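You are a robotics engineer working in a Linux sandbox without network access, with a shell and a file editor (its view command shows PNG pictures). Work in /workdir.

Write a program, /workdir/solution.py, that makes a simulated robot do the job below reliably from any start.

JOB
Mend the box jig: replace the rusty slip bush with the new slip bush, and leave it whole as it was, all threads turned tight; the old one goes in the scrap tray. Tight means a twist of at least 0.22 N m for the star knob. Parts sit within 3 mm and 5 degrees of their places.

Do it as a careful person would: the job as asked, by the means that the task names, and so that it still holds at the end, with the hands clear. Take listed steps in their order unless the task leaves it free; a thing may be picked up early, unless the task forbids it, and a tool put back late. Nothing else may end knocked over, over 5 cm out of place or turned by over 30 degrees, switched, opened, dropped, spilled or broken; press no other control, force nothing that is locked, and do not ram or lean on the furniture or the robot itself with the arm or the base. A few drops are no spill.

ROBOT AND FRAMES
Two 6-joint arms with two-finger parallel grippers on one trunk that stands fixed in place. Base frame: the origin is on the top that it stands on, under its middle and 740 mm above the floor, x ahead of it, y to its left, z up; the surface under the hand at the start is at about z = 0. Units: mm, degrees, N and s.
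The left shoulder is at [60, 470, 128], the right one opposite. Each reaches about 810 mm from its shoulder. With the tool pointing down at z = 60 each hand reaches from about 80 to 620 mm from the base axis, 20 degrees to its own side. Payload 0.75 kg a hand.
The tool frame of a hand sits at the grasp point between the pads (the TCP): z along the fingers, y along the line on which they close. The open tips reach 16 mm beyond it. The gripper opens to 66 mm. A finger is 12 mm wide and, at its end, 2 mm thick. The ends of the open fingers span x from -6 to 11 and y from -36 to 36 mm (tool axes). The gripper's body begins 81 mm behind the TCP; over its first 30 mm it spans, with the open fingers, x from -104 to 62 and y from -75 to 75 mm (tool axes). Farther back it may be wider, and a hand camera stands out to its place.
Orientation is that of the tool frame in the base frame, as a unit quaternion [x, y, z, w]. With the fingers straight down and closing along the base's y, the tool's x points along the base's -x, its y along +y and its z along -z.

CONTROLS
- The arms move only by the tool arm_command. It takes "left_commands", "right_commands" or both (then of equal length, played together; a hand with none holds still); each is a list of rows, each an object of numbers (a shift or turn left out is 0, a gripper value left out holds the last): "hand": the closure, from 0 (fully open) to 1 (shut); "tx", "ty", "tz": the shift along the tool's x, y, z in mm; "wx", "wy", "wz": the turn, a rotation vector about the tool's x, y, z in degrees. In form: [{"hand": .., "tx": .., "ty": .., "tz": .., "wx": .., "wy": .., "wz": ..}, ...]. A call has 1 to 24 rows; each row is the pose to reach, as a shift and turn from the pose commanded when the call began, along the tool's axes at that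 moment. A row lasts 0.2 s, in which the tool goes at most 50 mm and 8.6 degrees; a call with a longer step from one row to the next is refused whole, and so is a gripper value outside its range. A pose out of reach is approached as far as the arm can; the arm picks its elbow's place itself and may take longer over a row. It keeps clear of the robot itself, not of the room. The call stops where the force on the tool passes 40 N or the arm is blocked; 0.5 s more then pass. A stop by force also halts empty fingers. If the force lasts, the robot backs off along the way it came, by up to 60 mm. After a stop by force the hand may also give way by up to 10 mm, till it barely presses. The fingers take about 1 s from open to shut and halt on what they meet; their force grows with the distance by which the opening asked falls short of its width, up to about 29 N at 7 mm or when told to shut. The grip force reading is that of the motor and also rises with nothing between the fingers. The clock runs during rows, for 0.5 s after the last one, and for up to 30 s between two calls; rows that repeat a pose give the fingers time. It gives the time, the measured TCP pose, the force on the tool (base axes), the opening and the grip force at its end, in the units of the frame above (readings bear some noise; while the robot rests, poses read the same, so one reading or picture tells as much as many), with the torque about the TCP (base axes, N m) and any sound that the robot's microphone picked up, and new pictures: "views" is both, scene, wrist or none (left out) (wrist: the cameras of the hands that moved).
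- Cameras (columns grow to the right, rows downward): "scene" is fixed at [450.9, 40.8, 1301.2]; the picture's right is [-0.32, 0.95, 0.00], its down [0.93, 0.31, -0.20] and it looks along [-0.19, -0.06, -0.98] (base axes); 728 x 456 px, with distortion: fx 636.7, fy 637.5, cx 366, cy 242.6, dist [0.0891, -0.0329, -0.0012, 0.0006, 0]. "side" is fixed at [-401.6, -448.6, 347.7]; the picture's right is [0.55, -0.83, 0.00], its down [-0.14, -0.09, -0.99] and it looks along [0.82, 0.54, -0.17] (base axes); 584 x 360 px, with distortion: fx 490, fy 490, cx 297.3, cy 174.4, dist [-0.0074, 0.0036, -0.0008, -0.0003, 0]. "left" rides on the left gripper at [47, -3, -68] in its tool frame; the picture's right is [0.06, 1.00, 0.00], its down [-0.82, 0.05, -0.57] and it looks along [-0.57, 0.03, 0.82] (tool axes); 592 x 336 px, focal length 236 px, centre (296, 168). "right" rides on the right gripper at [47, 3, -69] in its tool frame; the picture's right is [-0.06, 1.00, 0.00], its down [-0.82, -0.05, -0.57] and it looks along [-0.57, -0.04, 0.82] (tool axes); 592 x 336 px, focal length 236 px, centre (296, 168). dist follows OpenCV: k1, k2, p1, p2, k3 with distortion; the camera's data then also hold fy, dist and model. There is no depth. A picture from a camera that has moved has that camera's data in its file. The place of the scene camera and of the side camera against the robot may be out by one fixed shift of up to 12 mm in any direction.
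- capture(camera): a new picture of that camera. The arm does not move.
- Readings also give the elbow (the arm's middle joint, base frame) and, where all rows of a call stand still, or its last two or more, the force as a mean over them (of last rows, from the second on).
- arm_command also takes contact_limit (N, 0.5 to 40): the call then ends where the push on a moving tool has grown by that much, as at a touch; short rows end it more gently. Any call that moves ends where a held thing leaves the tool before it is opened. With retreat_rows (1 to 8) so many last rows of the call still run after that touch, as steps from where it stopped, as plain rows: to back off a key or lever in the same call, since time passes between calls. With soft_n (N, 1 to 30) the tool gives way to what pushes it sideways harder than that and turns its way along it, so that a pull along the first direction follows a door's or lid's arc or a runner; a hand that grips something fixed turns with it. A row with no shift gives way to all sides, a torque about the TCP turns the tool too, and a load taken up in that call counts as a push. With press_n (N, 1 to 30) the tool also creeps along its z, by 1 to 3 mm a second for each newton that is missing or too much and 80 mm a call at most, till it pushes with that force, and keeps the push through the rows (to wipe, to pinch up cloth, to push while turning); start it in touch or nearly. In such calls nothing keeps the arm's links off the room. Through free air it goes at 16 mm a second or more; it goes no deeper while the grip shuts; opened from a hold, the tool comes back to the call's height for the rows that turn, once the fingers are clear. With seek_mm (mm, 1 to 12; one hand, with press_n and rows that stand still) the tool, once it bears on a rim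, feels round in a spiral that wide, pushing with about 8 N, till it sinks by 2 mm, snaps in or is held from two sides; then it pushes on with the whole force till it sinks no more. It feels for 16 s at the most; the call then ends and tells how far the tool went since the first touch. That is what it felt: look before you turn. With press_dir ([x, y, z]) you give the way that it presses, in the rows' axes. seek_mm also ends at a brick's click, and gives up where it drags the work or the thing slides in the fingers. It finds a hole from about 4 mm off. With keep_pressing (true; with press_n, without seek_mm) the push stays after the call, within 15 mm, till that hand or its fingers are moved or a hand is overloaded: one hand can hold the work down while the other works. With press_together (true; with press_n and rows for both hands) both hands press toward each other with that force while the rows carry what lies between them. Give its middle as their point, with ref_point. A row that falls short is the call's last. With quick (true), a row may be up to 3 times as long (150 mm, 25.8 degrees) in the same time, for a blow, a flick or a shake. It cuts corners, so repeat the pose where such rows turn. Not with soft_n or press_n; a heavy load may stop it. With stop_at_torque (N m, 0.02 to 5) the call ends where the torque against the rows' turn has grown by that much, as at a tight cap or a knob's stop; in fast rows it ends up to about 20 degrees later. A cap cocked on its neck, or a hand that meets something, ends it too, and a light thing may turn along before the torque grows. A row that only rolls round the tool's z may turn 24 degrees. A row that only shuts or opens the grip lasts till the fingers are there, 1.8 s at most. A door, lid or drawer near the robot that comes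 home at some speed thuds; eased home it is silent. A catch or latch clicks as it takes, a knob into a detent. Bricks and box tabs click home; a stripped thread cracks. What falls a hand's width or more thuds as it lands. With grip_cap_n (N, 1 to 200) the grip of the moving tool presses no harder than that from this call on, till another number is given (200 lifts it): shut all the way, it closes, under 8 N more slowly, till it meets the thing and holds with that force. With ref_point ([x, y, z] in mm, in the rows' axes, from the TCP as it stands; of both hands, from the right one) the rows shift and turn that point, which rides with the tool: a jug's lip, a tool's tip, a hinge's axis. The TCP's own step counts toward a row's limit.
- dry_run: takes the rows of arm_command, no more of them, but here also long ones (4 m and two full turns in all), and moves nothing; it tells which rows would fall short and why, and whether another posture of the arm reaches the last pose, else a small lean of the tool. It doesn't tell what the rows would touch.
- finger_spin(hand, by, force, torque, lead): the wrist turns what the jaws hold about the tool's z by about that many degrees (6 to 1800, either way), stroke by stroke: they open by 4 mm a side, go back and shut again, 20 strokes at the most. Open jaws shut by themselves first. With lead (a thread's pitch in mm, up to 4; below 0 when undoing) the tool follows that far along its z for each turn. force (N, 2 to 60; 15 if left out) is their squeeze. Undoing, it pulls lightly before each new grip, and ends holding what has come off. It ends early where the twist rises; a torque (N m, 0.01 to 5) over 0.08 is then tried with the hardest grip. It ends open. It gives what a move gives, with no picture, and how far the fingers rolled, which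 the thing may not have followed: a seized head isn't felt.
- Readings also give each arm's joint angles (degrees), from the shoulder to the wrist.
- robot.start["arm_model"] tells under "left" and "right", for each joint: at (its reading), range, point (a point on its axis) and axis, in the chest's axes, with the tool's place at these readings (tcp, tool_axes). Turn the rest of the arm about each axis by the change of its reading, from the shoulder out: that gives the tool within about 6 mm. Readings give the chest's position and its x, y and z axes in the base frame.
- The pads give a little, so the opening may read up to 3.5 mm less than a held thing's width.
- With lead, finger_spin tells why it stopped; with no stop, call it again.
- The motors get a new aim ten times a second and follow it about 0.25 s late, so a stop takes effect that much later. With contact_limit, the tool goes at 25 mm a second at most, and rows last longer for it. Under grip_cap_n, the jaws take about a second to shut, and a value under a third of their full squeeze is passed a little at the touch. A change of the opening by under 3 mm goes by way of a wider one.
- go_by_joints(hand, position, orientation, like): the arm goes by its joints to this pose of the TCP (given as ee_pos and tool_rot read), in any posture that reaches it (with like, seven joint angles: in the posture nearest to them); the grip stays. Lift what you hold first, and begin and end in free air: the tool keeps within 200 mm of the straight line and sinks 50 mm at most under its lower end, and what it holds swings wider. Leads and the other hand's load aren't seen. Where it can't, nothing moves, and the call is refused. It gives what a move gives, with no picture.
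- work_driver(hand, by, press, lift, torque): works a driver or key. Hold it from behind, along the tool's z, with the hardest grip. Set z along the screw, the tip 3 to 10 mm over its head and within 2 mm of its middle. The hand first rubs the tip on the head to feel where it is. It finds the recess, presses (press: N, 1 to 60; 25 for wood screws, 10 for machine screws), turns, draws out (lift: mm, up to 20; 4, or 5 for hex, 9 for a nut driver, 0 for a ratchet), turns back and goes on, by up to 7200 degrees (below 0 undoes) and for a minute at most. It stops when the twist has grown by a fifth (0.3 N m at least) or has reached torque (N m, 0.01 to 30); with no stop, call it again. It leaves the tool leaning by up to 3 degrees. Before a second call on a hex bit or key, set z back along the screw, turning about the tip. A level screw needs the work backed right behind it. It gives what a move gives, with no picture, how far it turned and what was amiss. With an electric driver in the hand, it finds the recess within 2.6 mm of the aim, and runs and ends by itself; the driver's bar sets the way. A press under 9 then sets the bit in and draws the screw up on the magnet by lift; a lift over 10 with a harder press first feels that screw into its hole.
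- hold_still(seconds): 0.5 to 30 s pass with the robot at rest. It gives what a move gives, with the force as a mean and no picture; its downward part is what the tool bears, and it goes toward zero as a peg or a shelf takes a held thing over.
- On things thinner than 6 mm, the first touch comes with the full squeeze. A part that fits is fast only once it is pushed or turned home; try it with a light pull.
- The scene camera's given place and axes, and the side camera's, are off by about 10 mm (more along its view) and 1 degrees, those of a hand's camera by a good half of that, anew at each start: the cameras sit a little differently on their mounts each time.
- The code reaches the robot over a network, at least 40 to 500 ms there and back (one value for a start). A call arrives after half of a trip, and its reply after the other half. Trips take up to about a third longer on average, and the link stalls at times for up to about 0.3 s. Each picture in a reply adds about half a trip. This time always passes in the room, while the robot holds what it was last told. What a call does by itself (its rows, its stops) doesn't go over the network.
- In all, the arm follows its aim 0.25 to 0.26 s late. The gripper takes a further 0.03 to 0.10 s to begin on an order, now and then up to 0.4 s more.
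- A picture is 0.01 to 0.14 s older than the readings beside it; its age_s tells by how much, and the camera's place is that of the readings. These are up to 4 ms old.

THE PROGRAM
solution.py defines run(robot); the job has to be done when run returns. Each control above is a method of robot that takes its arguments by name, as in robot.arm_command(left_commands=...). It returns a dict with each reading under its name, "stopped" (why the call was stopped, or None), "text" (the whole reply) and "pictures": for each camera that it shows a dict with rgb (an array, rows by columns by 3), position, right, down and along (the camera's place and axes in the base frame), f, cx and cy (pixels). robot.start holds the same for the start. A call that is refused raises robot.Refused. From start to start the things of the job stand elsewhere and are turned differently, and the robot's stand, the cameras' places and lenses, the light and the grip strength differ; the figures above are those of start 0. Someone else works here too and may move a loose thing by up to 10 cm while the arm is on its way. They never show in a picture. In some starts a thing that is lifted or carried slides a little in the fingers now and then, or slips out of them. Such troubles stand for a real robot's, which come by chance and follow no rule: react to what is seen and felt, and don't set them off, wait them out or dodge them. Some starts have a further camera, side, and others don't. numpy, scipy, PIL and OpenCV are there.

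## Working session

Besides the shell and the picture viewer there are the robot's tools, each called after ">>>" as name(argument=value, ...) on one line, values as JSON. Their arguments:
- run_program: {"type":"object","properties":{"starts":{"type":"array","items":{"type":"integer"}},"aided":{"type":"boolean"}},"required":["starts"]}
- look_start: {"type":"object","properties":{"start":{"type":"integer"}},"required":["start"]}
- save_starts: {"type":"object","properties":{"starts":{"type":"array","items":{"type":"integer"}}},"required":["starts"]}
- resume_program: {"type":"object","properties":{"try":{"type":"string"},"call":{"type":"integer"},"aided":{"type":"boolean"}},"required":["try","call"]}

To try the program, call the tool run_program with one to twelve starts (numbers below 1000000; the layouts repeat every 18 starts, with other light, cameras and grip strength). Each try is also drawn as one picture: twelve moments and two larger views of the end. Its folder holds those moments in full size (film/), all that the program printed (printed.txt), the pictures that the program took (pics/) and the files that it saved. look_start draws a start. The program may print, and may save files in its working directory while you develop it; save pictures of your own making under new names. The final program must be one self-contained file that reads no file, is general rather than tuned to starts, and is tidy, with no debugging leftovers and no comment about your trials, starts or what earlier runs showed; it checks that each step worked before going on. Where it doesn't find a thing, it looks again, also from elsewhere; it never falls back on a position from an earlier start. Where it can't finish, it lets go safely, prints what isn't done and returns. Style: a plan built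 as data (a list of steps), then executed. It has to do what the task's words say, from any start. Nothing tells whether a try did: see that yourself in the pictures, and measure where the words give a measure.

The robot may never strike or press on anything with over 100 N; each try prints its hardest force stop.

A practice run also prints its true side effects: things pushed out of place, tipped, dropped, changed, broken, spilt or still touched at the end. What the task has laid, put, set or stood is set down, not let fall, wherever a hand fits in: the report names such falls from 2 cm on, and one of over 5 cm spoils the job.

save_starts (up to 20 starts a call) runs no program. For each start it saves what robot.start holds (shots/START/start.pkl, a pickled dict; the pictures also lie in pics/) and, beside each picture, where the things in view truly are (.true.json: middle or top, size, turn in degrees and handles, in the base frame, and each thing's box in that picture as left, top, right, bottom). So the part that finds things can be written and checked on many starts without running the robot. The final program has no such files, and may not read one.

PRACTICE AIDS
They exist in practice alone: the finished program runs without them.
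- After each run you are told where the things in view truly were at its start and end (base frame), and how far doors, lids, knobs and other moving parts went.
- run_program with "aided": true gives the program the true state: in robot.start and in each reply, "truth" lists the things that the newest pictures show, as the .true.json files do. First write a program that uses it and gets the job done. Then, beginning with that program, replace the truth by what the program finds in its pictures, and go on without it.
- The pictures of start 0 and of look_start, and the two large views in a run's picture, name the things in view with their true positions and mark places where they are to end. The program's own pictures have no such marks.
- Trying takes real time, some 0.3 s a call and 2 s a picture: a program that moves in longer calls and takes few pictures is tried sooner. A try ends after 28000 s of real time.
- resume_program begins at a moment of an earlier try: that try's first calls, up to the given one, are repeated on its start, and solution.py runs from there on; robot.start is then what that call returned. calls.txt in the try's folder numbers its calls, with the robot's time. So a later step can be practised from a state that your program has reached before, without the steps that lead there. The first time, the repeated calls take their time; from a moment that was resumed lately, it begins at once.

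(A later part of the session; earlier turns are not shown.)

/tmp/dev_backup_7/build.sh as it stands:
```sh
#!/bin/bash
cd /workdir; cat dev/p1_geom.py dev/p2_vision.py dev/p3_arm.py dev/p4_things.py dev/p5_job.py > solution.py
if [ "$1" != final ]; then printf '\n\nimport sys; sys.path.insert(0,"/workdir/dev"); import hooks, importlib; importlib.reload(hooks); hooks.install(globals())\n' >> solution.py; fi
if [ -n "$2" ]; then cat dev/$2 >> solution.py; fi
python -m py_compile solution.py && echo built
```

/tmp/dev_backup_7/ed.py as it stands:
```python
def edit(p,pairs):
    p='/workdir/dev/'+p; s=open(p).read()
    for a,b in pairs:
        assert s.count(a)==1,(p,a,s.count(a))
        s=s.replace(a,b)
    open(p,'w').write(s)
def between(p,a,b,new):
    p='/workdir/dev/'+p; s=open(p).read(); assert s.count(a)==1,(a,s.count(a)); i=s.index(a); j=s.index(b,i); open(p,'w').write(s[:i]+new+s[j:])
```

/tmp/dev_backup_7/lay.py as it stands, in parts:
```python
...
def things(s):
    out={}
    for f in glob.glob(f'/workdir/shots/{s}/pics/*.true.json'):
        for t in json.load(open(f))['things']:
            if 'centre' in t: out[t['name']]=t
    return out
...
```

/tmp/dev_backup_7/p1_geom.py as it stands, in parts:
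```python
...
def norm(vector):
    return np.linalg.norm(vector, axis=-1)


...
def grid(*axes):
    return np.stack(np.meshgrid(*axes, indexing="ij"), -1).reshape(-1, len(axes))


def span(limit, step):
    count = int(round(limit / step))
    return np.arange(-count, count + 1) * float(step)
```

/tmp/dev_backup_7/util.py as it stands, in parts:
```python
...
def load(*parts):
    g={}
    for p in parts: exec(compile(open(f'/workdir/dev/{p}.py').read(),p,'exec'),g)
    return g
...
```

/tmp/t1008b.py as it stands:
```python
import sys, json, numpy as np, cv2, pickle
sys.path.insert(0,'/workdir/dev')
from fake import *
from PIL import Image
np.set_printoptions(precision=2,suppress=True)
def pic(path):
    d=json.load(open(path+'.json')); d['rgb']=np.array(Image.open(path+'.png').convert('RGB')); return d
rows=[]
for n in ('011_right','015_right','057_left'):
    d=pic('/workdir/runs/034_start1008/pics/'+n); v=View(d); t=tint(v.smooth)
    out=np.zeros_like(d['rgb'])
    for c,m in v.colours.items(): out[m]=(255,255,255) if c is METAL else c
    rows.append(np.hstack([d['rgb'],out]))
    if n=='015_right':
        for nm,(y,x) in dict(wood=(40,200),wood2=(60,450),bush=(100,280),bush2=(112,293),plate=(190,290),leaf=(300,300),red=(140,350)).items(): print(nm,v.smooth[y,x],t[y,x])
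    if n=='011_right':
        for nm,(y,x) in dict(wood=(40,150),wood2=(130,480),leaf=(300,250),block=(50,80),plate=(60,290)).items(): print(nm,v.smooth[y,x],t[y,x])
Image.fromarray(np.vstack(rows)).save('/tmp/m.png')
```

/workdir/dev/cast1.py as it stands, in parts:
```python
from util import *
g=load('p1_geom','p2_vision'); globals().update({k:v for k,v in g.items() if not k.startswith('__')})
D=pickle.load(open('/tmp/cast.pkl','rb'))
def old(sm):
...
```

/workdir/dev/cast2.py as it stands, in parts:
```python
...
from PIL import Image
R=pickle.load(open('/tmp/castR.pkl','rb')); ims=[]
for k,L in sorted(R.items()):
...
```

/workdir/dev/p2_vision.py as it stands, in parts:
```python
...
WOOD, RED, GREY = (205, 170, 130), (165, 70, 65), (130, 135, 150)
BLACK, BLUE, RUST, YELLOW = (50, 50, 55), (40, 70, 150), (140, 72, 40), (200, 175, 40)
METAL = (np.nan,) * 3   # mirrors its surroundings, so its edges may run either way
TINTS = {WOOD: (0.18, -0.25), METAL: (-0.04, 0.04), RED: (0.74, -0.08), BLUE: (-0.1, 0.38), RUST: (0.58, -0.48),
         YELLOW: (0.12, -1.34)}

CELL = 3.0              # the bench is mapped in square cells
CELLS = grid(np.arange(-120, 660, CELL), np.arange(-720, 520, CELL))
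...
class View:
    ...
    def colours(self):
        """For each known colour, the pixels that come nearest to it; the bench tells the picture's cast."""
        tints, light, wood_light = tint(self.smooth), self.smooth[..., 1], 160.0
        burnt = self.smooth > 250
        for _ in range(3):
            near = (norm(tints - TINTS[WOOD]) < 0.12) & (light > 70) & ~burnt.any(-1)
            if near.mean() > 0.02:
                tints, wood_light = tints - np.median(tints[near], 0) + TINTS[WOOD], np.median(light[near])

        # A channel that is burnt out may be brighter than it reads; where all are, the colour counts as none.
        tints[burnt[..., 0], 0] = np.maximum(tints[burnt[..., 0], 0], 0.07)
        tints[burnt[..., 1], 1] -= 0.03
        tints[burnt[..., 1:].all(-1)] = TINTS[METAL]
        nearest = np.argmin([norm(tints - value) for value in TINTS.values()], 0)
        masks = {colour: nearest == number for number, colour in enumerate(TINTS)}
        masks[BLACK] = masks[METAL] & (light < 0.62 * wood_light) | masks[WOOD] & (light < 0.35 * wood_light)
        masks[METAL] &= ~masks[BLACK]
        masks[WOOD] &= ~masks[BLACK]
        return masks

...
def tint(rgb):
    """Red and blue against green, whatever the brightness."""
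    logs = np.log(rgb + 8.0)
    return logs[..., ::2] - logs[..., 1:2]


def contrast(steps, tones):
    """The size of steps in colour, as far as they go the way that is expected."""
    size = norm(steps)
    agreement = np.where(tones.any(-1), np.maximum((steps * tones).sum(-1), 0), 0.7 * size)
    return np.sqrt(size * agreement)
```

View /tmp/m.png

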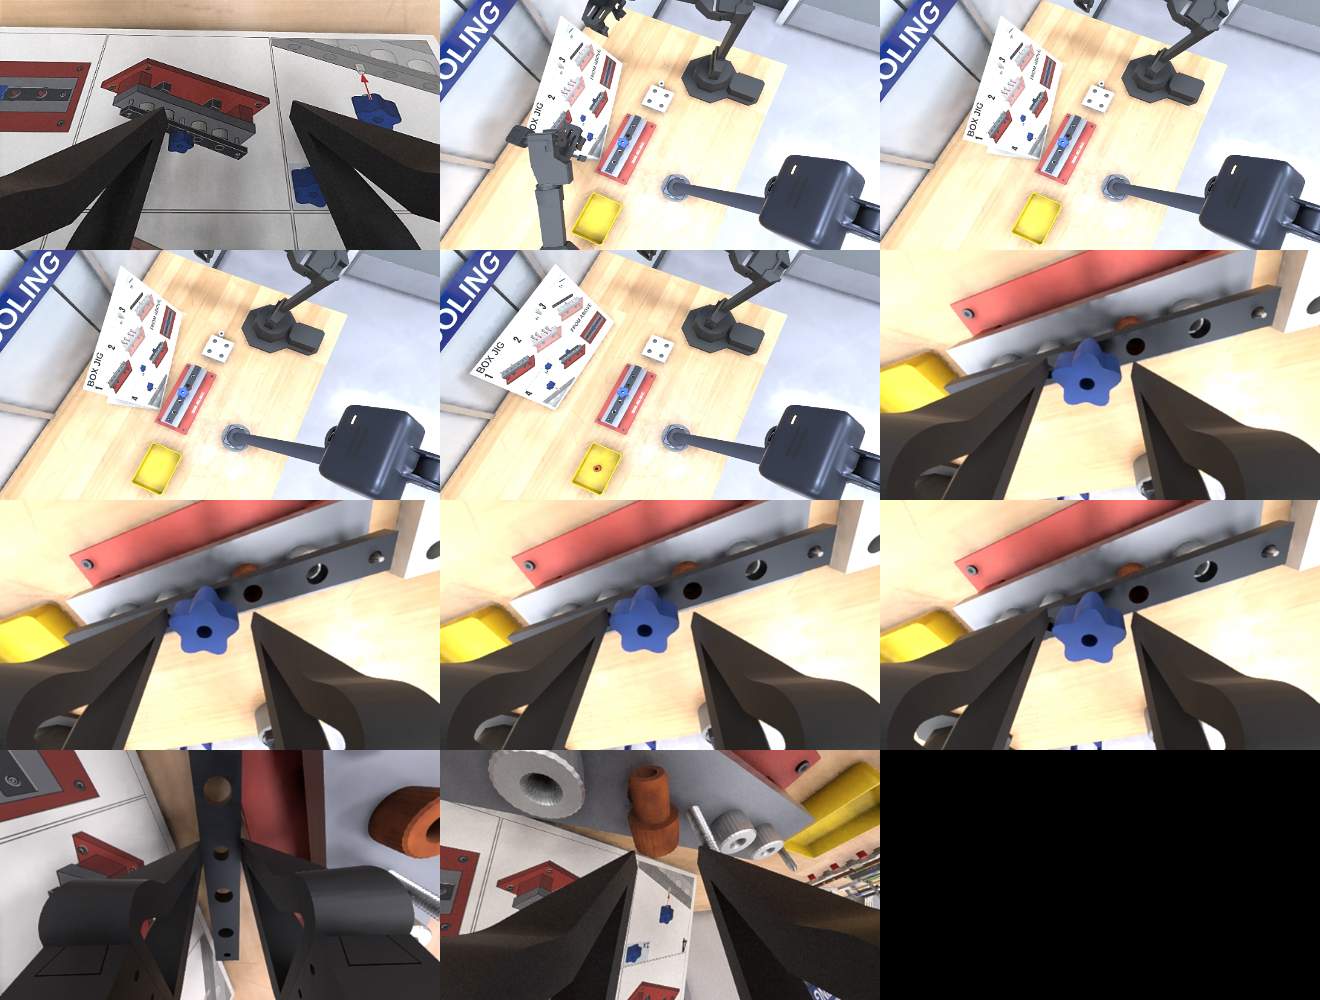

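```bash
cd /workdir/dev; cat > cast3.py <<'E'
from util import *
g=load('p1_geom','p2_vision'); globals().update({k:v for k,v in g.items() if not k.startswith('__')})
D=pickle.load(open('/tmp/cast.pkl','rb')); R=pickle.load(open('/tmp/castR.pkl','rb'))
true={k:np.median([x[1] for x in L],0) for k,L in R.items()}; true[(1008,'right')]=np.array([0.22,-0.13])
CASTS=grid(span(0.32,0.04),span(0.32,0.04))
B=np.arange(-1.8,1.41,0.02); BG=grid(B,B)
def kernel(w,sig,eps):
    d=BG[None]-CASTS[:,None]
    return np.log(eps+sum(k*np.exp(-0.5*(norm(d-v)/sig)**2) for k,v in zip(w,TINTS.values()) if k)).astype(np.float32)
from scipy import sparse
rng=np.random.default_rng(0)
sets={}
for name,target in dict(real=None,warm=(0.24,-0.15),warm2=(0.17,-0.22),cool=(-0.15,0.18),cool2=(-0.2,0.1)).items():
    rows=[];T=[];keys=[]
    for (s,cam,f),im in D.items():
        sm=im.astype(np.float32); c=true[(s,cam)]
        if target is not None:
            k=np.exp(np.array(target)-c); burnt=sm>250
            sm=np.where(burnt,255,np.minimum((sm+8)*np.array([k[0],1,k[1]])-8,255)).clip(0); c=np.array(target)
        lit=(sm[...,1]>70)&(sm<=250).all(-1); t=tint(sm)[lit]
        idx=np.clip(np.round((t-B[0])/0.02).astype(int),0,len(B)-1); h=np.bincount(idx[:,0]*len(B)+idx[:,1],minlength=len(BG))/max(len(t),1)
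        rows.append(sparse.csr_matrix(h.astype(np.float32))); T.append(c); keys.append((s,cam,f))
    sets[name]=(sparse.vstack(rows),np.array(T))
scene=np.array([k[1]=='scene' for k in keys])
for w in ((1,0.5,0.3,0.3,0,0.3),(1,0.7,0.5,0.5,0,0.5),(1,0.85,0.5,0.5,0,0.5),(1,1,1,1,0,1),(1,1,1,1,1,1),(1,0.8,0,0,0,0)):
  for sig,eps in ((0.06,0.03),(0.08,0.03),(0.08,0.005)):
    K=kernel(w,sig,eps); S={n:H@K.T for n,(H,T) in sets.items()}
    for pri in (1,2.5,5):
        out=[]
        for n,(H,T) in sets.items():
            c=CASTS[(S[n]-pri*norm(CASTS)**2).argmax(1)]; bad=norm(c-T)>0.14
            out.append('%s %d/%d'%(n,bad[~scene].sum(),bad[scene].sum()))
        print(w,sig,eps,pri,' '.join(out))
print((~scene).sum(),scene.sum())
E
time python cast3.py
```

```text
(1, 0.5, 0.3, 0.3, 0, 0.3) 0.06 0.03 1 real 3/3 warm 171/24 warm2 62/7 cool 0/0 cool2 0/0
(1, 0.5, 0.3, 0.3, 0, 0.3) 0.06 0.03 2.5 real 2/0 warm 290/44 warm2 121/11 cool 0/0 cool2 0/0
(1, 0.5, 0.3, 0.3, 0, 0.3) 0.06 0.03 5 real 1/0 warm 551/75 warm2 329/28 cool 0/0 cool2 0/0
(1, 0.5, 0.3, 0.3, 0, 0.3) 0.08 0.03 1 real 4/3 warm 154/23 warm2 56/5 cool 0/0 cool2 1/0
(1, 0.5, 0.3, 0.3, 0, 0.3) 0.08 0.03 2.5 real 2/0 warm 246/38 warm2 102/11 cool 0/0 cool2 0/0
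(1, 0.5, 0.3, 0.3, 0, 0.3) 0.08 0.03 5 real 1/0 warm 472/65 warm2 255/25 cool 0/0 cool2 0/0
(1, 0.5, 0.3, 0.3, 0, 0.3) 0.08 0.005 1 real 1/0 warm 104/7 warm2 34/4 cool 3/0 cool2 0/0
(1, 0.5, 0.3, 0.3, 0, 0.3) 0.08 0.005 2.5 real 1/0 warm 136/14 warm2 50/4 cool 3/0 cool2 0/0
(1, 0.5, 0.3, 0.3, 0, 0.3) 0.08 0.005 5 real 0/0 warm 218/28 warm2 106/9 cool 0/0 cool2 0/0
(1, 0.7, 0.5, 0.5, 0, 0.5) 0.06 0.03 1 real 0/0 warm 67/6 warm2 28/4 cool 0/0 cool2 0/0
(1, 0.7, 0.5, 0.5, 0, 0.5) 0.06 0.03 2.5 real 0/0 warm 114/15 warm2 53/4 cool 0/0 cool2 0/0
(1, 0.7, 0.5, 0.5, 0, 0.5) 0.06 0.03 5 real 1/0 warm 279/42 warm2 137/11 cool 7/0 cool2 0/0
(1, 0.7, 0.5, 0.5, 0, 0.5) 0.08 0.03 1 real 0/0 warm 69/4 warm2 26/4 cool 0/0 cool2 0/0
(1, 0.7, 0.5, 0.5, 0, 0.5) 0.08 0.03 2.5 real 0/0 warm 111/8 warm2 41/4 cool 0/0 cool2 0/0
(1, 0.7, 0.5, 0.5, 0, 0.5) 0.08 0.03 5 real 0/0 warm 238/31 warm2 111/11 cool 8/0 cool2 0/0
(1, 0.7, 0.5, 0.5, 0, 0.5) 0.08 0.005 1 real 3/0 warm 66/4 warm2 15/4 cool 4/0 cool2 4/0
(1, 0.7, 0.5, 0.5, 0, 0.5) 0.08 0.005 2.5 real 0/0 warm 82/4 warm2 29/4 cool 4/0 cool2 4/0
(1, 0.7, 0.5, 0.5, 0, 0.5) 0.08 0.005 5 real 0/0 warm 128/8 warm2 53/4 cool 13/0 cool2 0/0
(1, 0.85, 0.5, 0.5, 0, 0.5) 0.06 0.03 1 real 0/0 warm 37/4 warm2 12/4 cool 0/0 cool2 0/0
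(1, 0.85, 0.5, 0.5, 0, 0.5) 0.06 0.03 2.5 real 0/0 warm 67/6 warm2 30/4 cool 1/0 cool2 0/0
(1, 0.85, 0.5, 0.5, 0, 0.5) 0.06 0.03 5 real 0/0 warm 178/23 warm2 83/8 cool 288/0 cool2 4/0
(1, 0.85, 0.5, 0.5, 0, 0.5) 0.08 0.03 1 real 0/0 warm 42/4 warm2 11/4 cool 0/0 cool2 0/0
(1, 0.85, 0.5, 0.5, 0, 0.5) 0.08 0.03 2.5 real 0/0 warm 63/4 warm2 27/4 cool 4/0 cool2 0/0
(1, 0.85, 0.5, 0.5, 0, 0.5) 0.08 0.03 5 real 0/0 warm 148/17 warm2 73/6 cool 280/0 cool2 2/0
(1, 0.85, 0.5, 0.5, 0, 0.5) 0.08 0.005 1 real 3/0 warm 48/4 warm2 4/4 cool 4/0 cool2 4/0
(1, 0.85, 0.5, 0.5, 0, 0.5) 0.08 0.005 2.5 real 0/0 warm 61/4 warm2 18/4 cool 15/0 cool2 3/0
(1, 0.85, 0.5, 0.5, 0, 0.5) 0.08 0.005 5 real 0/0 warm 85/5 warm2 39/4 cool 205/0 cool2 6/0
(1, 1, 1, 1, 0, 1) 0.06 0.03 1 real 0/0 warm 14/0 warm2 3/0 cool 211/0 cool2 18/0
(1, 1, 1, 1, 0, 1) 0.06 0.03 2.5 real 0/0 warm 43/4 warm2 18/4 cool 570/0 cool2 66/0
(1, 1, 1, 1, 0, 1) 0.06 0.03 5 real 0/0 warm 116/6 warm2 55/4 cool 1176/0 cool2 287/0
(1, 1, 1, 1, 0, 1) 0.08 0.03 1 real 2/0 warm 28/0 warm2 1/0 cool 254/0 cool2 26/0
(1, 1, 1, 1, 0, 1) 0.08 0.03 2.5 real 0/0 warm 50/3 warm2 15/4 cool 789/0 cool2 151/0
(1, 1, 1, 1, 0, 1) 0.08 0.03 5 real 0/0 warm 100/5 warm2 48/4 cool 1469/3 cool2 467/0
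(1, 1, 1, 1, 0, 1) 0.08 0.005 1 real 26/0 warm 36/0 warm2 2/0 cool 214/0 cool2 51/0
(1, 1, 1, 1, 0, 1) 0.08 0.005 2.5 real 4/0 warm 42/1 warm2 9/3 cool 625/0 cool2 139/0
(1, 1, 1, 1, 0, 1) 0.08 0.005 5 real 0/0 warm 66/4 warm2 31/4 cool 1253/0 cool2 381/0
(1, 1, 1, 1, 1, 1) 0.06 0.03 1 real 0/0 warm 185/1 warm2 113/0 cool 193/0 cool2 18/0
(1, 1, 1, 1, 1, 1) 0.06 0.03 2.5 real 0/0 warm 451/4 warm2 252/4 cool 554/0 cool2 65/0
(1, 1, 1, 1, 1, 1) 0.06 0.03 5 real 0/0 warm 1097/12 warm2 579/4 cool 1160/0 cool2 280/0
(1, 1, 1, 1, 1, 1) 0.08 0.03 1 real 1/0 warm 203/0 warm2 98/0 cool 224/0 cool2 21/0
(1, 1, 1, 1, 1, 1) 0.08 0.03 2.5 real 0/0 warm 500/4 warm2 254/4 cool 758/0 cool2 133/0
(1, 1, 1, 1, 1, 1) 0.08 0.03 5 real 0/0 warm 1275/28 warm2 659/6 cool 1441/3 cool2 455/0
(1, 1, 1, 1, 1, 1) 0.08 0.005 1 real 25/0 warm 207/0 warm2 94/0 cool 182/0 cool2 29/0
(1, 1, 1, 1, 1, 1) 0.08 0.005 2.5 real 2/0 warm 403/2 warm2 198/4 cool 587/0 cool2 112/0
(1, 1, 1, 1, 1, 1) 0.08 0.005 5 real 0/0 warm 999/8 warm2 478/5 cool 1218/0 cool2 350/0
(1, 0.8, 0, 0, 0, 0) 0.06 0.03 1 real 0/0 warm 51/4 warm2 22/4 cool 0/0 cool2 0/0
(1, 0.8, 0, 0, 0, 0) 0.06 0.03 2.5 real 0/0 warm 120/8 warm2 56/4 cool 1/0 cool2 0/0
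(1, 0.8, 0, 0, 0, 0) 0.06 0.03 5 real 0/0 warm 365/34 warm2 169/11 cool 141/0 cool2 7/0
(1, 0.8, 0, 0, 0, 0) 0.08 0.03 1 real 0/0 warm 55/4 warm2 19/4 cool 0/0 cool2 0/0
(1, 0.8, 0, 0, 0, 0) 0.08 0.03 2.5 real 0/0 warm 116/7 warm2 49/4 cool 6/0 cool2 0/0
(1, 0.8, 0, 0, 0, 0) 0.08 0.03 5 real 0/0 warm 297/25 warm2 139/10 cool 122/0 cool2 9/0
(1, 0.8, 0, 0, 0, 0) 0.08 0.005 1 real 0/0 warm 39/4 warm2 9/4 cool 0/0 cool2 0/0
(1, 0.8, 0, 0, 0, 0) 0.08 0.005 2.5 real 0/0 warm 68/4 warm2 30/4 cool 11/0 cool2 0/0
(1, 0.8, 0, 0, 0, 0) 0.08 0.005 5 real 0/0 warm 148/7 warm2 68/4 cool 94/0 cool2 14/0
7554 708
real	0m44.391s
user	0m41.103s
sys	0m3.446s
```

```bash
cd /workdir/dev; python - <<'E'
from ed import *
edit('p2_vision.py',[
('''         YELLOW: (0.12, -1.34)}
''','''         YELLOW: (0.12, -1.34)}
CASTS = grid(span(0.32, 0.04), span(0.32, 0.04))        # the shifts in tint that a camera may have
'''),
('''        burnt = self.smooth > 250
        for _ in range(3):
            near = (norm(tints - TINTS[WOOD]) < 0.12) & (light > 70) & ~burnt.any(-1)
''','''        burnt = self.smooth > 250
        lit = (light > 70) & ~burnt.any(-1)
        tints = tints - rough_cast(tints[lit])
        for _ in range(3):
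            near = (norm(tints - TINTS[WOOD]) < 0.12) & lit
'''),
('''def contrast(steps, tones):''','''def rough_cast(tints):
    """The shift that best explains some pixels' tints as those of wood, or else of grey things."""
    shifted = tints[::len(tints) // 500 + 1] - CASTS[:, None]
    wood, grey = (np.exp(-(norm(shifted - TINTS[colour]) / 0.11) ** 2) for colour in (WOOD, METAL))
    evidence = np.log(0.01 + wood + 0.82 * grey).sum(1) / max(shifted.shape[1], 1)
    return CASTS[np.argmax(evidence - 1.3 * norm(CASTS) ** 2)]


def contrast(steps, tones):'''),
])
E
cat > cast4.py <<'E'
from util import *
g=load('p1_geom','p2_vision'); globals().update({k:v for k,v in g.items() if not k.startswith('__')})
D=pickle.load(open('/tmp/cast.pkl','rb')); R=pickle.load(open('/tmp/castR.pkl','rb'))
old={x[0]:x[1] for L in R.values() for x in L}
print(rough_cast(np.zeros((0,2))))
n=0; diffs=[]
for (s,cam,f),im in D.items():
    sm=im.astype(np.float32); tints,light=tint(sm),sm[...,1]; lit=(light>70)&(sm<=250).all(-1)
    c=rough_cast(tints[lit])
    for _ in range(3):
        near=(norm(tints-c-TINTS[WOOD])<0.12)&lit
        if near.mean()>0.02: c=np.median(tints[near],0)-TINTS[WOOD]
    d=norm(c-old[f]); diffs.append(d)
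    if d>0.06 and s!=1008: print(f,old[f],c,near.mean().round(3))
print(np.percentile(diffs,[50,90,99]))
E
time python cast4.py; python /tmp/t1008b.py >/dev/null; ./build.sh dev
```

```text
[0. 0.]
/workdir/runs/024_start37/pics/118_left.png [0.   0.15] [ 0.14 -0.08] 0.309
/workdir/runs/024_start37/pics/128_left.png [-0.03  0.17] [ 0.14 -0.08] 0.305
/workdir/runs/024_start37/pics/140_left.png [-0.03  0.17] [ 0.14 -0.08] 0.303
/workdir/runs/024_start37/pics/150_left.png [-0.04  0.17] [ 0.14 -0.08] 0.315
/workdir/runs/024_start37/pics/155_left.png [0.01 0.13] [ 0.14 -0.09] 0.325
/workdir/runs/013_start1/pics/149_left.png [0. 0.] [ 0.11 -0.12] 0.183
[0. 0. 0.]
built
real	1m27.376s
user	1m5.728s
sys	0m21.818s
```

View /tmp/m.png

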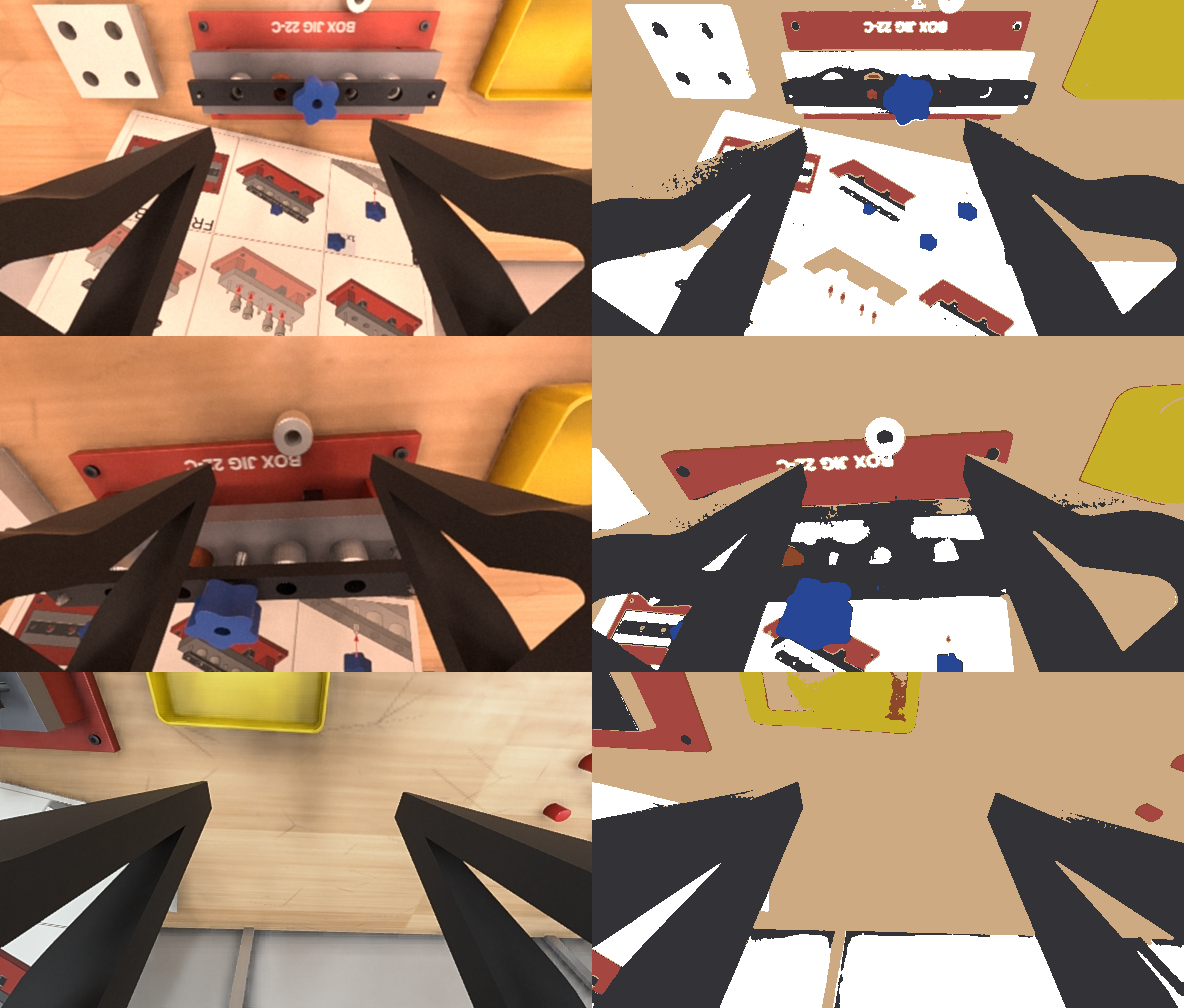

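>>> run_program(starts=[1008], aided=true)

```text
start 1008: the program ran to its end; ended at 480 s after 241 calls; force stops 0; side effects: none; picture: runs/035_start1008/film.png
truly, at the start (base frame, mm): slip bush middle [322.0, -48.0, 62.0], turned -90.0 degrees; slip bush middle [322.0, -88.0, 62.0], turned -90.0 degrees; new slip bush middle [251.0, -80.0, 18.0], turned -9.0 degrees; slip bush middle [322.0, -192.0, 62.0], turned -90.0 degrees; keeper bar middle [322.0, -120.0, 85.0], turned -90.0 degrees; star knob middle [322.0, -120.0, 102.0], turned -90.0 degrees; rusty slip bush middle [322.0, -152.0, 62.0], turned -90.0 degrees; scrap tray top [292.0, 150.0, 4.0], turned -90.0 degrees; scrap tray middle [292.0, 150.0, 18.0], turned -90.0 degrees; leaflet middle [515.0, -175.0, 133.0], turned -104.0 degrees
truly, at the end (base frame, mm): slip bush middle [322.0, -48.0, 62.0], turned -90.0 degrees; slip bush middle [322.0, -88.0, 62.0], turned -90.0 degrees; new slip bush middle [322.0, -152.0, 62.0], turned -33.0 degrees; slip bush middle [322.0, -192.0, 62.0], turned -90.0 degrees; keeper bar middle [322.0, -120.0, 85.0], turned -90.0 degrees; star knob middle [322.0, -120.0, 102.0], turned 177.0 degrees; rusty slip bush middle [293.0, 154.0, 22.0], turned -150.0 degrees; scrap tray top [292.0, 150.0, 4.0], turned -90.0 degrees; dust cap middle [366.0, 535.0, 9.0], turned 0.0 degrees; dust cap middle [242.0, 535.0, 9.0], turned 0.0 degrees; dust cap middle [428.0, 535.0, 9.0], turned 0.0 degrees; cream clamp block middle [257.0, 644.0, 8.0], turned -90.0 degrees; cream clamp block middle [423.0, 644.0, 8.0], turned -90.0 degrees; brown clamp block middle [257.0, 698.0, 12.0], turned -90.0 degrees; brown clamp block middle [423.0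, 698.0, 12.0], turned -90.0 degrees; black clamp block middle [257.0, 752.0, 9.0], turned -90.0 degrees
The jig is mended.
```

>>> save_starts(starts=[2000,2001,2002,2003,2004,2005,2006,2007,2008,2009,2010,2011,2012,2013,2014,2015,2016,2017,2018,2019])

```text
shots/2000: start.pkl, pics/000_scene.true.json, pics/000_right.true.json, pics/000_left.true.json, pics/000_side.true.json
shots/2001: start.pkl, pics/000_scene.true.json, pics/000_right.true.json, pics/000_left.true.json, pics/000_side.true.json
shots/2002: start.pkl, pics/000_scene.true.json, pics/000_right.true.json, pics/000_left.true.json, pics/000_side.true.json
shots/2003: start.pkl, pics/000_scene.true.json, pics/000_right.true.json, pics/000_left.true.json, pics/000_side.true.json
shots/2004: start.pkl, pics/000_scene.true.json, pics/000_right.true.json, pics/000_left.true.json, pics/000_side.true.json
shots/2005: start.pkl, pics/000_scene.true.json, pics/000_right.true.json, pics/000_left.true.json, pics/000_side.true.json
shots/2006: start.pkl, pics/000_scene.true.json, pics/000_right.true.json, pics/000_left.true.json, pics/000_side.true.json
shots/2007: start.pkl, pics/000_scene.true.json, pics/000_right.true.json, pics/000_left.true.json, pics/000_side.true.json
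shots/2008: start.pkl, pics/000_scene.true.json, pics/000_right.true.json, pics/000_left.true.json, pics/000_side.true.json
shots/2009: start.pkl, pics/000_scene.true.json, pics/000_right.true.json, pics/000_left.true.json, pics/000_side.true.json
shots/2010: start.pkl, pics/000_scene.true.json, pics/000_right.true.json, pics/000_left.true.json, pics/000_side.true.json
shots/2011: start.pkl, pics/000_scene.true.json, pics/000_right.true.json, pics/000_left.true.json, pics/000_side.true.json
shots/2012: start.pkl, pics/000_scene.true.json, pics/000_right.true.json, pics/000_left.true.json, pics/000_side.true.json
shots/2013: start.pkl, pics/000_scene.true.json, pics/000_right.true.json, pics/000_left.true.json, pics/000_side.true.json
shots/2014: start.pkl, pics/000_scene.true.json, pics/000_right.true.json, pics/000_left.true.json, pics/000_side.true.json
shots/2015: start.pkl, pics/000_scene.true.json, pics/000_right.true.json, pics/000_left.true.json, pics/000_side.true.json
shots/2016: start.pkl, pics/000_scene.true.json, pics/000_right.true.json, pics/000_left.true.json, pics/000_side.true.json
shots/2017: start.pkl, pics/000_scene.true.json, pics/000_right.true.json, pics/000_left.true.json, pics/000_side.true.json
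shots/2018: start.pkl, pics/000_scene.true.json, pics/000_right.true.json, pics/000_left.true.json, pics/000_side.true.json
shots/2019: start.pkl, pics/000_scene.true.json, pics/000_right.true.json, pics/000_left.true.json, pics/000_side.true.json
```

>>> save_starts(starts=[2020,2021,2022,2023,2024,2025,2026,2027,2028,2029,2030,2031,2032,2033,2034,2035,2036,2037,2038,2039])

```text
shots/2020: start.pkl, pics/000_scene.true.json, pics/000_right.true.json, pics/000_left.true.json, pics/000_side.true.json
shots/2021: start.pkl, pics/000_scene.true.json, pics/000_right.true.json, pics/000_left.true.json, pics/000_side.true.json
shots/2022: start.pkl, pics/000_scene.true.json, pics/000_right.true.json, pics/000_left.true.json, pics/000_side.true.json
shots/2023: start.pkl, pics/000_scene.true.json, pics/000_right.true.json, pics/000_left.true.json, pics/000_side.true.json
shots/2024: start.pkl, pics/000_scene.true.json, pics/000_right.true.json, pics/000_left.true.json, pics/000_side.true.json
shots/2025: start.pkl, pics/000_scene.true.json, pics/000_right.true.json, pics/000_left.true.json, pics/000_side.true.json
shots/2026: start.pkl, pics/000_scene.true.json, pics/000_right.true.json, pics/000_left.true.json, pics/000_side.true.json
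shots/2027: start.pkl, pics/000_scene.true.json, pics/000_right.true.json, pics/000_left.true.json, pics/000_side.true.json
shots/2028: start.pkl, pics/000_scene.true.json, pics/000_right.true.json, pics/000_left.true.json, pics/000_side.true.json
shots/2029: start.pkl, pics/000_scene.true.json, pics/000_right.true.json, pics/000_left.true.json, pics/000_side.true.json
shots/2030: start.pkl, pics/000_scene.true.json, pics/000_right.true.json, pics/000_left.true.json, pics/000_side.true.json
shots/2031: start.pkl, pics/000_scene.true.json, pics/000_right.true.json, pics/000_left.true.json, pics/000_side.true.json
shots/2032: start.pkl, pics/000_scene.true.json, pics/000_right.true.json, pics/000_left.true.json, pics/000_side.true.json
shots/2033: start.pkl, pics/000_scene.true.json, pics/000_right.true.json, pics/000_left.true.json, pics/000_side.true.json
shots/2034: start.pkl, pics/000_scene.true.json, pics/000_right.true.json, pics/000_left.true.json, pics/000_side.true.json
shots/2035: start.pkl, pics/000_scene.true.json, pics/000_right.true.json, pics/000_left.true.json, pics/000_side.true.json
shots/2036: start.pkl, pics/000_scene.true.json, pics/000_right.true.json, pics/000_left.true.json, pics/000_side.true.json
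shots/2037: start.pkl, pics/000_scene.true.json, pics/000_right.true.json, pics/000_left.true.json, pics/000_side.true.json
shots/2038: start.pkl, pics/000_scene.true.json, pics/000_right.true.json, pics/000_left.true.json, pics/000_side.true.json
shots/2039: start.pkl, pics/000_scene.true.json, pics/000_right.true.json, pics/000_left.true.json, pics/000_side.true.json
```

>>> save_starts(starts=[2040,2041,2042,2043,2044,2045,2046,2047,2048,2049,2050,2051,2052,2053,2054,2055,2056,2057,2058,2059])

```text
shots/2040: start.pkl, pics/000_scene.true.json, pics/000_right.true.json, pics/000_left.true.json, pics/000_side.true.json
shots/2041: start.pkl, pics/000_scene.true.json, pics/000_right.true.json, pics/000_left.true.json, pics/000_side.true.json
shots/2042: start.pkl, pics/000_scene.true.json, pics/000_right.true.json, pics/000_left.true.json, pics/000_side.true.json
shots/2043: start.pkl, pics/000_scene.true.json, pics/000_right.true.json, pics/000_left.true.json, pics/000_side.true.json
shots/2044: start.pkl, pics/000_scene.true.json, pics/000_right.true.json, pics/000_left.true.json, pics/000_side.true.json
shots/2045: start.pkl, pics/000_scene.true.json, pics/000_right.true.json, pics/000_left.true.json, pics/000_side.true.json
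shots/2046: start.pkl, pics/000_scene.true.json, pics/000_right.true.json, pics/000_left.true.json, pics/000_side.true.json
shots/2047: start.pkl, pics/000_scene.true.json, pics/000_right.true.json, pics/000_left.true.json, pics/000_side.true.json
shots/2048: start.pkl, pics/000_scene.true.json, pics/000_right.true.json, pics/000_left.true.json, pics/000_side.true.json
shots/2049: start.pkl, pics/000_scene.true.json, pics/000_right.true.json, pics/000_left.true.json, pics/000_side.true.json
shots/2050: start.pkl, pics/000_scene.true.json, pics/000_right.true.json, pics/000_left.true.json, pics/000_side.true.json
shots/2051: start.pkl, pics/000_scene.true.json, pics/000_right.true.json, pics/000_left.true.json, pics/000_side.true.json
shots/2052: start.pkl, pics/000_scene.true.json, pics/000_right.true.json, pics/000_left.true.json, pics/000_side.true.json
shots/2053: start.pkl, pics/000_scene.true.json, pics/000_right.true.json, pics/000_left.true.json, pics/000_side.true.json
shots/2054: start.pkl, pics/000_scene.true.json, pics/000_right.true.json, pics/000_left.true.json, pics/000_side.true.json
shots/2055: start.pkl, pics/000_scene.true.json, pics/000_right.true.json, pics/000_left.true.json, pics/000_side.true.json
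shots/2056: start.pkl, pics/000_scene.true.json, pics/000_right.true.json, pics/000_left.true.json, pics/000_side.true.json
shots/2057: start.pkl, pics/000_scene.true.json, pics/000_right.true.json, pics/000_left.true.json, pics/000_side.true.json
shots/2058: start.pkl, pics/000_scene.true.json, pics/000_right.true.json, pics/000_left.true.json, pics/000_side.true.json
shots/2059: start.pkl, pics/000_scene.true.json, pics/000_right.true.json, pics/000_left.true.json, pics/000_side.true.json
```

>>> save_starts(starts=[2060,2061,2062,2063,2064,2065,2066,2067,2068,2069,2070,2071,2072,2073,2074,2075,2076,2077,2078,2079])

```text
shots/2060: start.pkl, pics/000_scene.true.json, pics/000_right.true.json, pics/000_left.true.json, pics/000_side.true.json
shots/2061: start.pkl, pics/000_scene.true.json, pics/000_right.true.json, pics/000_left.true.json, pics/000_side.true.json
shots/2062: start.pkl, pics/000_scene.true.json, pics/000_right.true.json, pics/000_left.true.json, pics/000_side.true.json
shots/2063: start.pkl, pics/000_scene.true.json, pics/000_right.true.json, pics/000_left.true.json, pics/000_side.true.json
shots/2064: start.pkl, pics/000_scene.true.json, pics/000_right.true.json, pics/000_left.true.json, pics/000_side.true.json
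shots/2065: start.pkl, pics/000_scene.true.json, pics/000_right.true.json, pics/000_left.true.json, pics/000_side.true.json
shots/2066: start.pkl, pics/000_scene.true.json, pics/000_right.true.json, pics/000_left.true.json, pics/000_side.true.json
shots/2067: start.pkl, pics/000_scene.true.json, pics/000_right.true.json, pics/000_left.true.json, pics/000_side.true.json
shots/2068: start.pkl, pics/000_scene.true.json, pics/000_right.true.json, pics/000_left.true.json, pics/000_side.true.json
shots/2069: start.pkl, pics/000_scene.true.json, pics/000_right.true.json, pics/000_left.true.json, pics/000_side.true.json
shots/2070: start.pkl, pics/000_scene.true.json, pics/000_right.true.json, pics/000_left.true.json, pics/000_side.true.json
shots/2071: start.pkl, pics/000_scene.true.json, pics/000_right.true.json, pics/000_left.true.json, pics/000_side.true.json
shots/2072: start.pkl, pics/000_scene.true.json, pics/000_right.true.json, pics/000_left.true.json, pics/000_side.true.json
shots/2073: start.pkl, pics/000_scene.true.json, pics/000_right.true.json, pics/000_left.true.json, pics/000_side.true.json
shots/2074: start.pkl, pics/000_scene.true.json, pics/000_right.true.json, pics/000_left.true.json, pics/000_side.true.json
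shots/2075: start.pkl, pics/000_scene.true.json, pics/000_right.true.json, pics/000_left.true.json, pics/000_side.true.json
shots/2076: start.pkl, pics/000_scene.true.json, pics/000_right.true.json, pics/000_left.true.json, pics/000_side.true.json
shots/2077: start.pkl, pics/000_scene.true.json, pics/000_right.true.json, pics/000_left.true.json, pics/000_side.true.json
shots/2078: start.pkl, pics/000_scene.true.json, pics/000_right.true.json, pics/000_left.true.json, pics/000_side.true.json
shots/2079: start.pkl, pics/000_scene.true.json, pics/000_right.true.json, pics/000_left.true.json, pics/000_side.true.json
```

>>> save_starts(starts=[2080,2081,2082,2083,2084,2085,2086,2087,2088,2089,2090,2091,2092,2093,2094,2095,2096,2097,2098,2099])

```text
shots/2080: start.pkl, pics/000_scene.true.json, pics/000_right.true.json, pics/000_left.true.json, pics/000_side.true.json
shots/2081: start.pkl, pics/000_scene.true.json, pics/000_right.true.json, pics/000_left.true.json, pics/000_side.true.json
shots/2082: start.pkl, pics/000_scene.true.json, pics/000_right.true.json, pics/000_left.true.json, pics/000_side.true.json
shots/2083: start.pkl, pics/000_scene.true.json, pics/000_right.true.json, pics/000_left.true.json, pics/000_side.true.json
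shots/2084: start.pkl, pics/000_scene.true.json, pics/000_right.true.json, pics/000_left.true.json, pics/000_side.true.json
shots/2085: start.pkl, pics/000_scene.true.json, pics/000_right.true.json, pics/000_left.true.json, pics/000_side.true.json
shots/2086: start.pkl, pics/000_scene.true.json, pics/000_right.true.json, pics/000_left.true.json, pics/000_side.true.json
shots/2087: start.pkl, pics/000_scene.true.json, pics/000_right.true.json, pics/000_left.true.json, pics/000_side.true.json
shots/2088: start.pkl, pics/000_scene.true.json, pics/000_right.true.json, pics/000_left.true.json, pics/000_side.true.json
shots/2089: start.pkl, pics/000_scene.true.json, pics/000_right.true.json, pics/000_left.true.json, pics/000_side.true.json
shots/2090: start.pkl, pics/000_scene.true.json, pics/000_right.true.json, pics/000_left.true.json, pics/000_side.true.json
shots/2091: start.pkl, pics/000_scene.true.json, pics/000_right.true.json, pics/000_left.true.json, pics/000_side.true.json
shots/2092: start.pkl, pics/000_scene.true.json, pics/000_right.true.json, pics/000_left.true.json, pics/000_side.true.json
shots/2093: start.pkl, pics/000_scene.true.json, pics/000_right.true.json, pics/000_left.true.json, pics/000_side.true.json
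shots/2094: start.pkl, pics/000_scene.true.json, pics/000_right.true.json, pics/000_left.true.json, pics/000_side.true.json
shots/2095: start.pkl, pics/000_scene.true.json, pics/000_right.true.json, pics/000_left.true.json, pics/000_side.true.json
shots/2096: start.pkl, pics/000_scene.true.json, pics/000_right.true.json, pics/000_left.true.json, pics/000_side.true.json
shots/2097: start.pkl, pics/000_scene.true.json, pics/000_right.true.json, pics/000_left.true.json, pics/000_side.true.json
shots/2098: start.pkl, pics/000_scene.true.json, pics/000_right.true.json, pics/000_left.true.json, pics/000_side.true.json
shots/2099: start.pkl, pics/000_scene.true.json, pics/000_right.true.json, pics/000_left.true.json, pics/000_side.true.json
```

>>> save_starts(starts=[2100,2101,2102,2103,2104,2105,2106,2107,2108,2109,2110,2111,2112,2113,2114,2115,2116,2117,2118,2119])

```text
shots/2100: start.pkl, pics/000_scene.true.json, pics/000_right.true.json, pics/000_left.true.json, pics/000_side.true.json
shots/2101: start.pkl, pics/000_scene.true.json, pics/000_right.true.json, pics/000_left.true.json, pics/000_side.true.json
shots/2102: start.pkl, pics/000_scene.true.json, pics/000_right.true.json, pics/000_left.true.json, pics/000_side.true.json
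shots/2103: start.pkl, pics/000_scene.true.json, pics/000_right.true.json, pics/000_left.true.json, pics/000_side.true.json
shots/2104: start.pkl, pics/000_scene.true.json, pics/000_right.true.json, pics/000_left.true.json, pics/000_side.true.json
shots/2105: start.pkl, pics/000_scene.true.json, pics/000_right.true.json, pics/000_left.true.json, pics/000_side.true.json
shots/2106: start.pkl, pics/000_scene.true.json, pics/000_right.true.json, pics/000_left.true.json, pics/000_side.true.json
shots/2107: start.pkl, pics/000_scene.true.json, pics/000_right.true.json, pics/000_left.true.json, pics/000_side.true.json
shots/2108: start.pkl, pics/000_scene.true.json, pics/000_right.true.json, pics/000_left.true.json, pics/000_side.true.json
shots/2109: start.pkl, pics/000_scene.true.json, pics/000_right.true.json, pics/000_left.true.json, pics/000_side.true.json
shots/2110: start.pkl, pics/000_scene.true.json, pics/000_right.true.json, pics/000_left.true.json, pics/000_side.true.json
shots/2111: start.pkl, pics/000_scene.true.json, pics/000_right.true.json, pics/000_left.true.json, pics/000_side.true.json
shots/2112: start.pkl, pics/000_scene.true.json, pics/000_right.true.json, pics/000_left.true.json, pics/000_side.true.json
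shots/2113: start.pkl, pics/000_scene.true.json, pics/000_right.true.json, pics/000_left.true.json, pics/000_side.true.json
shots/2114: start.pkl, pics/000_scene.true.json, pics/000_right.true.json, pics/000_left.true.json, pics/000_side.true.json
shots/2115: start.pkl, pics/000_scene.true.json, pics/000_right.true.json, pics/000_left.true.json, pics/000_side.true.json
shots/2116: start.pkl, pics/000_scene.true.json, pics/000_right.true.json, pics/000_left.true.json, pics/000_side.true.json
shots/2117: start.pkl, pics/000_scene.true.json, pics/000_right.true.json, pics/000_left.true.json, pics/000_side.true.json
shots/2118: start.pkl, pics/000_scene.true.json, pics/000_right.true.json, pics/000_left.true.json, pics/000_side.true.json
shots/2119: start.pkl, pics/000_scene.true.json, pics/000_right.true.json, pics/000_left.true.json, pics/000_side.true.json
```

>>> save_starts(starts=[2120,2121,2122,2123,2124,2125,2126,2127,2128,2129,2130,2131,2132,2133,2134,2135,2136,2137,2138,2139])

```text
shots/2120: start.pkl, pics/000_scene.true.json, pics/000_right.true.json, pics/000_left.true.json, pics/000_side.true.json
shots/2121: start.pkl, pics/000_scene.true.json, pics/000_right.true.json, pics/000_left.true.json, pics/000_side.true.json
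shots/2122: start.pkl, pics/000_scene.true.json, pics/000_right.true.json, pics/000_left.true.json, pics/000_side.true.json
shots/2123: start.pkl, pics/000_scene.true.json, pics/000_right.true.json, pics/000_left.true.json, pics/000_side.true.json
shots/2124: start.pkl, pics/000_scene.true.json, pics/000_right.true.json, pics/000_left.true.json, pics/000_side.true.json
shots/2125: start.pkl, pics/000_scene.true.json, pics/000_right.true.json, pics/000_left.true.json, pics/000_side.true.json
shots/2126: start.pkl, pics/000_scene.true.json, pics/000_right.true.json, pics/000_left.true.json, pics/000_side.true.json
shots/2127: start.pkl, pics/000_scene.true.json, pics/000_right.true.json, pics/000_left.true.json, pics/000_side.true.json
shots/2128: start.pkl, pics/000_scene.true.json, pics/000_right.true.json, pics/000_left.true.json, pics/000_side.true.json
shots/2129: start.pkl, pics/000_scene.true.json, pics/000_right.true.json, pics/000_left.true.json, pics/000_side.true.json
shots/2130: start.pkl, pics/000_scene.true.json, pics/000_right.true.json, pics/000_left.true.json, pics/000_side.true.json
shots/2131: start.pkl, pics/000_scene.true.json, pics/000_right.true.json, pics/000_left.true.json, pics/000_side.true.json
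shots/2132: start.pkl, pics/000_scene.true.json, pics/000_right.true.json, pics/000_left.true.json, pics/000_side.true.json
shots/2133: start.pkl, pics/000_scene.true.json, pics/000_right.true.json, pics/000_left.true.json, pics/000_side.true.json
shots/2134: start.pkl, pics/000_scene.true.json, pics/000_right.true.json, pics/000_left.true.json, pics/000_side.true.json
shots/2135: start.pkl, pics/000_scene.true.json, pics/000_right.true.json, pics/000_left.true.json, pics/000_side.true.json
shots/2136: start.pkl, pics/000_scene.true.json, pics/000_right.true.json, pics/000_left.true.json, pics/000_side.true.json
shots/2137: start.pkl, pics/000_scene.true.json, pics/000_right.true.json, pics/000_left.true.json, pics/000_side.true.json
shots/2138: start.pkl, pics/000_scene.true.json, pics/000_right.true.json, pics/000_left.true.json, pics/000_side.true.json
shots/2139: start.pkl, pics/000_scene.true.json, pics/000_right.true.json, pics/000_left.true.json, pics/000_side.true.json
```

>>> save_starts(starts=[2140,2141,2142,2143,2144,2145,2146,2147,2148,2149,2150,2151,2152,2153,2154,2155,2156,2157,2158,2159])

```text
shots/2140: start.pkl, pics/000_scene.true.json, pics/000_right.true.json, pics/000_left.true.json, pics/000_side.true.json
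shots/2141: start.pkl, pics/000_scene.true.json, pics/000_right.true.json, pics/000_left.true.json, pics/000_side.true.json
shots/2142: start.pkl, pics/000_scene.true.json, pics/000_right.true.json, pics/000_left.true.json, pics/000_side.true.json
shots/2143: start.pkl, pics/000_scene.true.json, pics/000_right.true.json, pics/000_left.true.json, pics/000_side.true.json
shots/2144: start.pkl, pics/000_scene.true.json, pics/000_right.true.json, pics/000_left.true.json, pics/000_side.true.json
shots/2145: start.pkl, pics/000_scene.true.json, pics/000_right.true.json, pics/000_left.true.json, pics/000_side.true.json
shots/2146: start.pkl, pics/000_scene.true.json, pics/000_right.true.json, pics/000_left.true.json, pics/000_side.true.json
shots/2147: start.pkl, pics/000_scene.true.json, pics/000_right.true.json, pics/000_left.true.json, pics/000_side.true.json
shots/2148: start.pkl, pics/000_scene.true.json, pics/000_right.true.json, pics/000_left.true.json, pics/000_side.true.json
shots/2149: start.pkl, pics/000_scene.true.json, pics/000_right.true.json, pics/000_left.true.json, pics/000_side.true.json
shots/2150: start.pkl, pics/000_scene.true.json, pics/000_right.true.json, pics/000_left.true.json, pics/000_side.true.json
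shots/2151: start.pkl, pics/000_scene.true.json, pics/000_right.true.json, pics/000_left.true.json, pics/000_side.true.json
shots/2152: start.pkl, pics/000_scene.true.json, pics/000_right.true.json, pics/000_left.true.json, pics/000_side.true.json
shots/2153: start.pkl, pics/000_scene.true.json, pics/000_right.true.json, pics/000_left.true.json, pics/000_side.true.json
shots/2154: start.pkl, pics/000_scene.true.json, pics/000_right.true.json, pics/000_left.true.json, pics/000_side.true.json
shots/2155: start.pkl, pics/000_scene.true.json, pics/000_right.true.json, pics/000_left.true.json, pics/000_side.true.json
shots/2156: start.pkl, pics/000_scene.true.json, pics/000_right.true.json, pics/000_left.true.json, pics/000_side.true.json
shots/2157: start.pkl, pics/000_scene.true.json, pics/000_right.true.json, pics/000_left.true.json, pics/000_side.true.json
shots/2158: start.pkl, pics/000_scene.true.json, pics/000_right.true.json, pics/000_left.true.json, pics/000_side.true.json
shots/2159: start.pkl, pics/000_scene.true.json, pics/000_right.true.json, pics/000_left.true.json, pics/000_side.true.json
```

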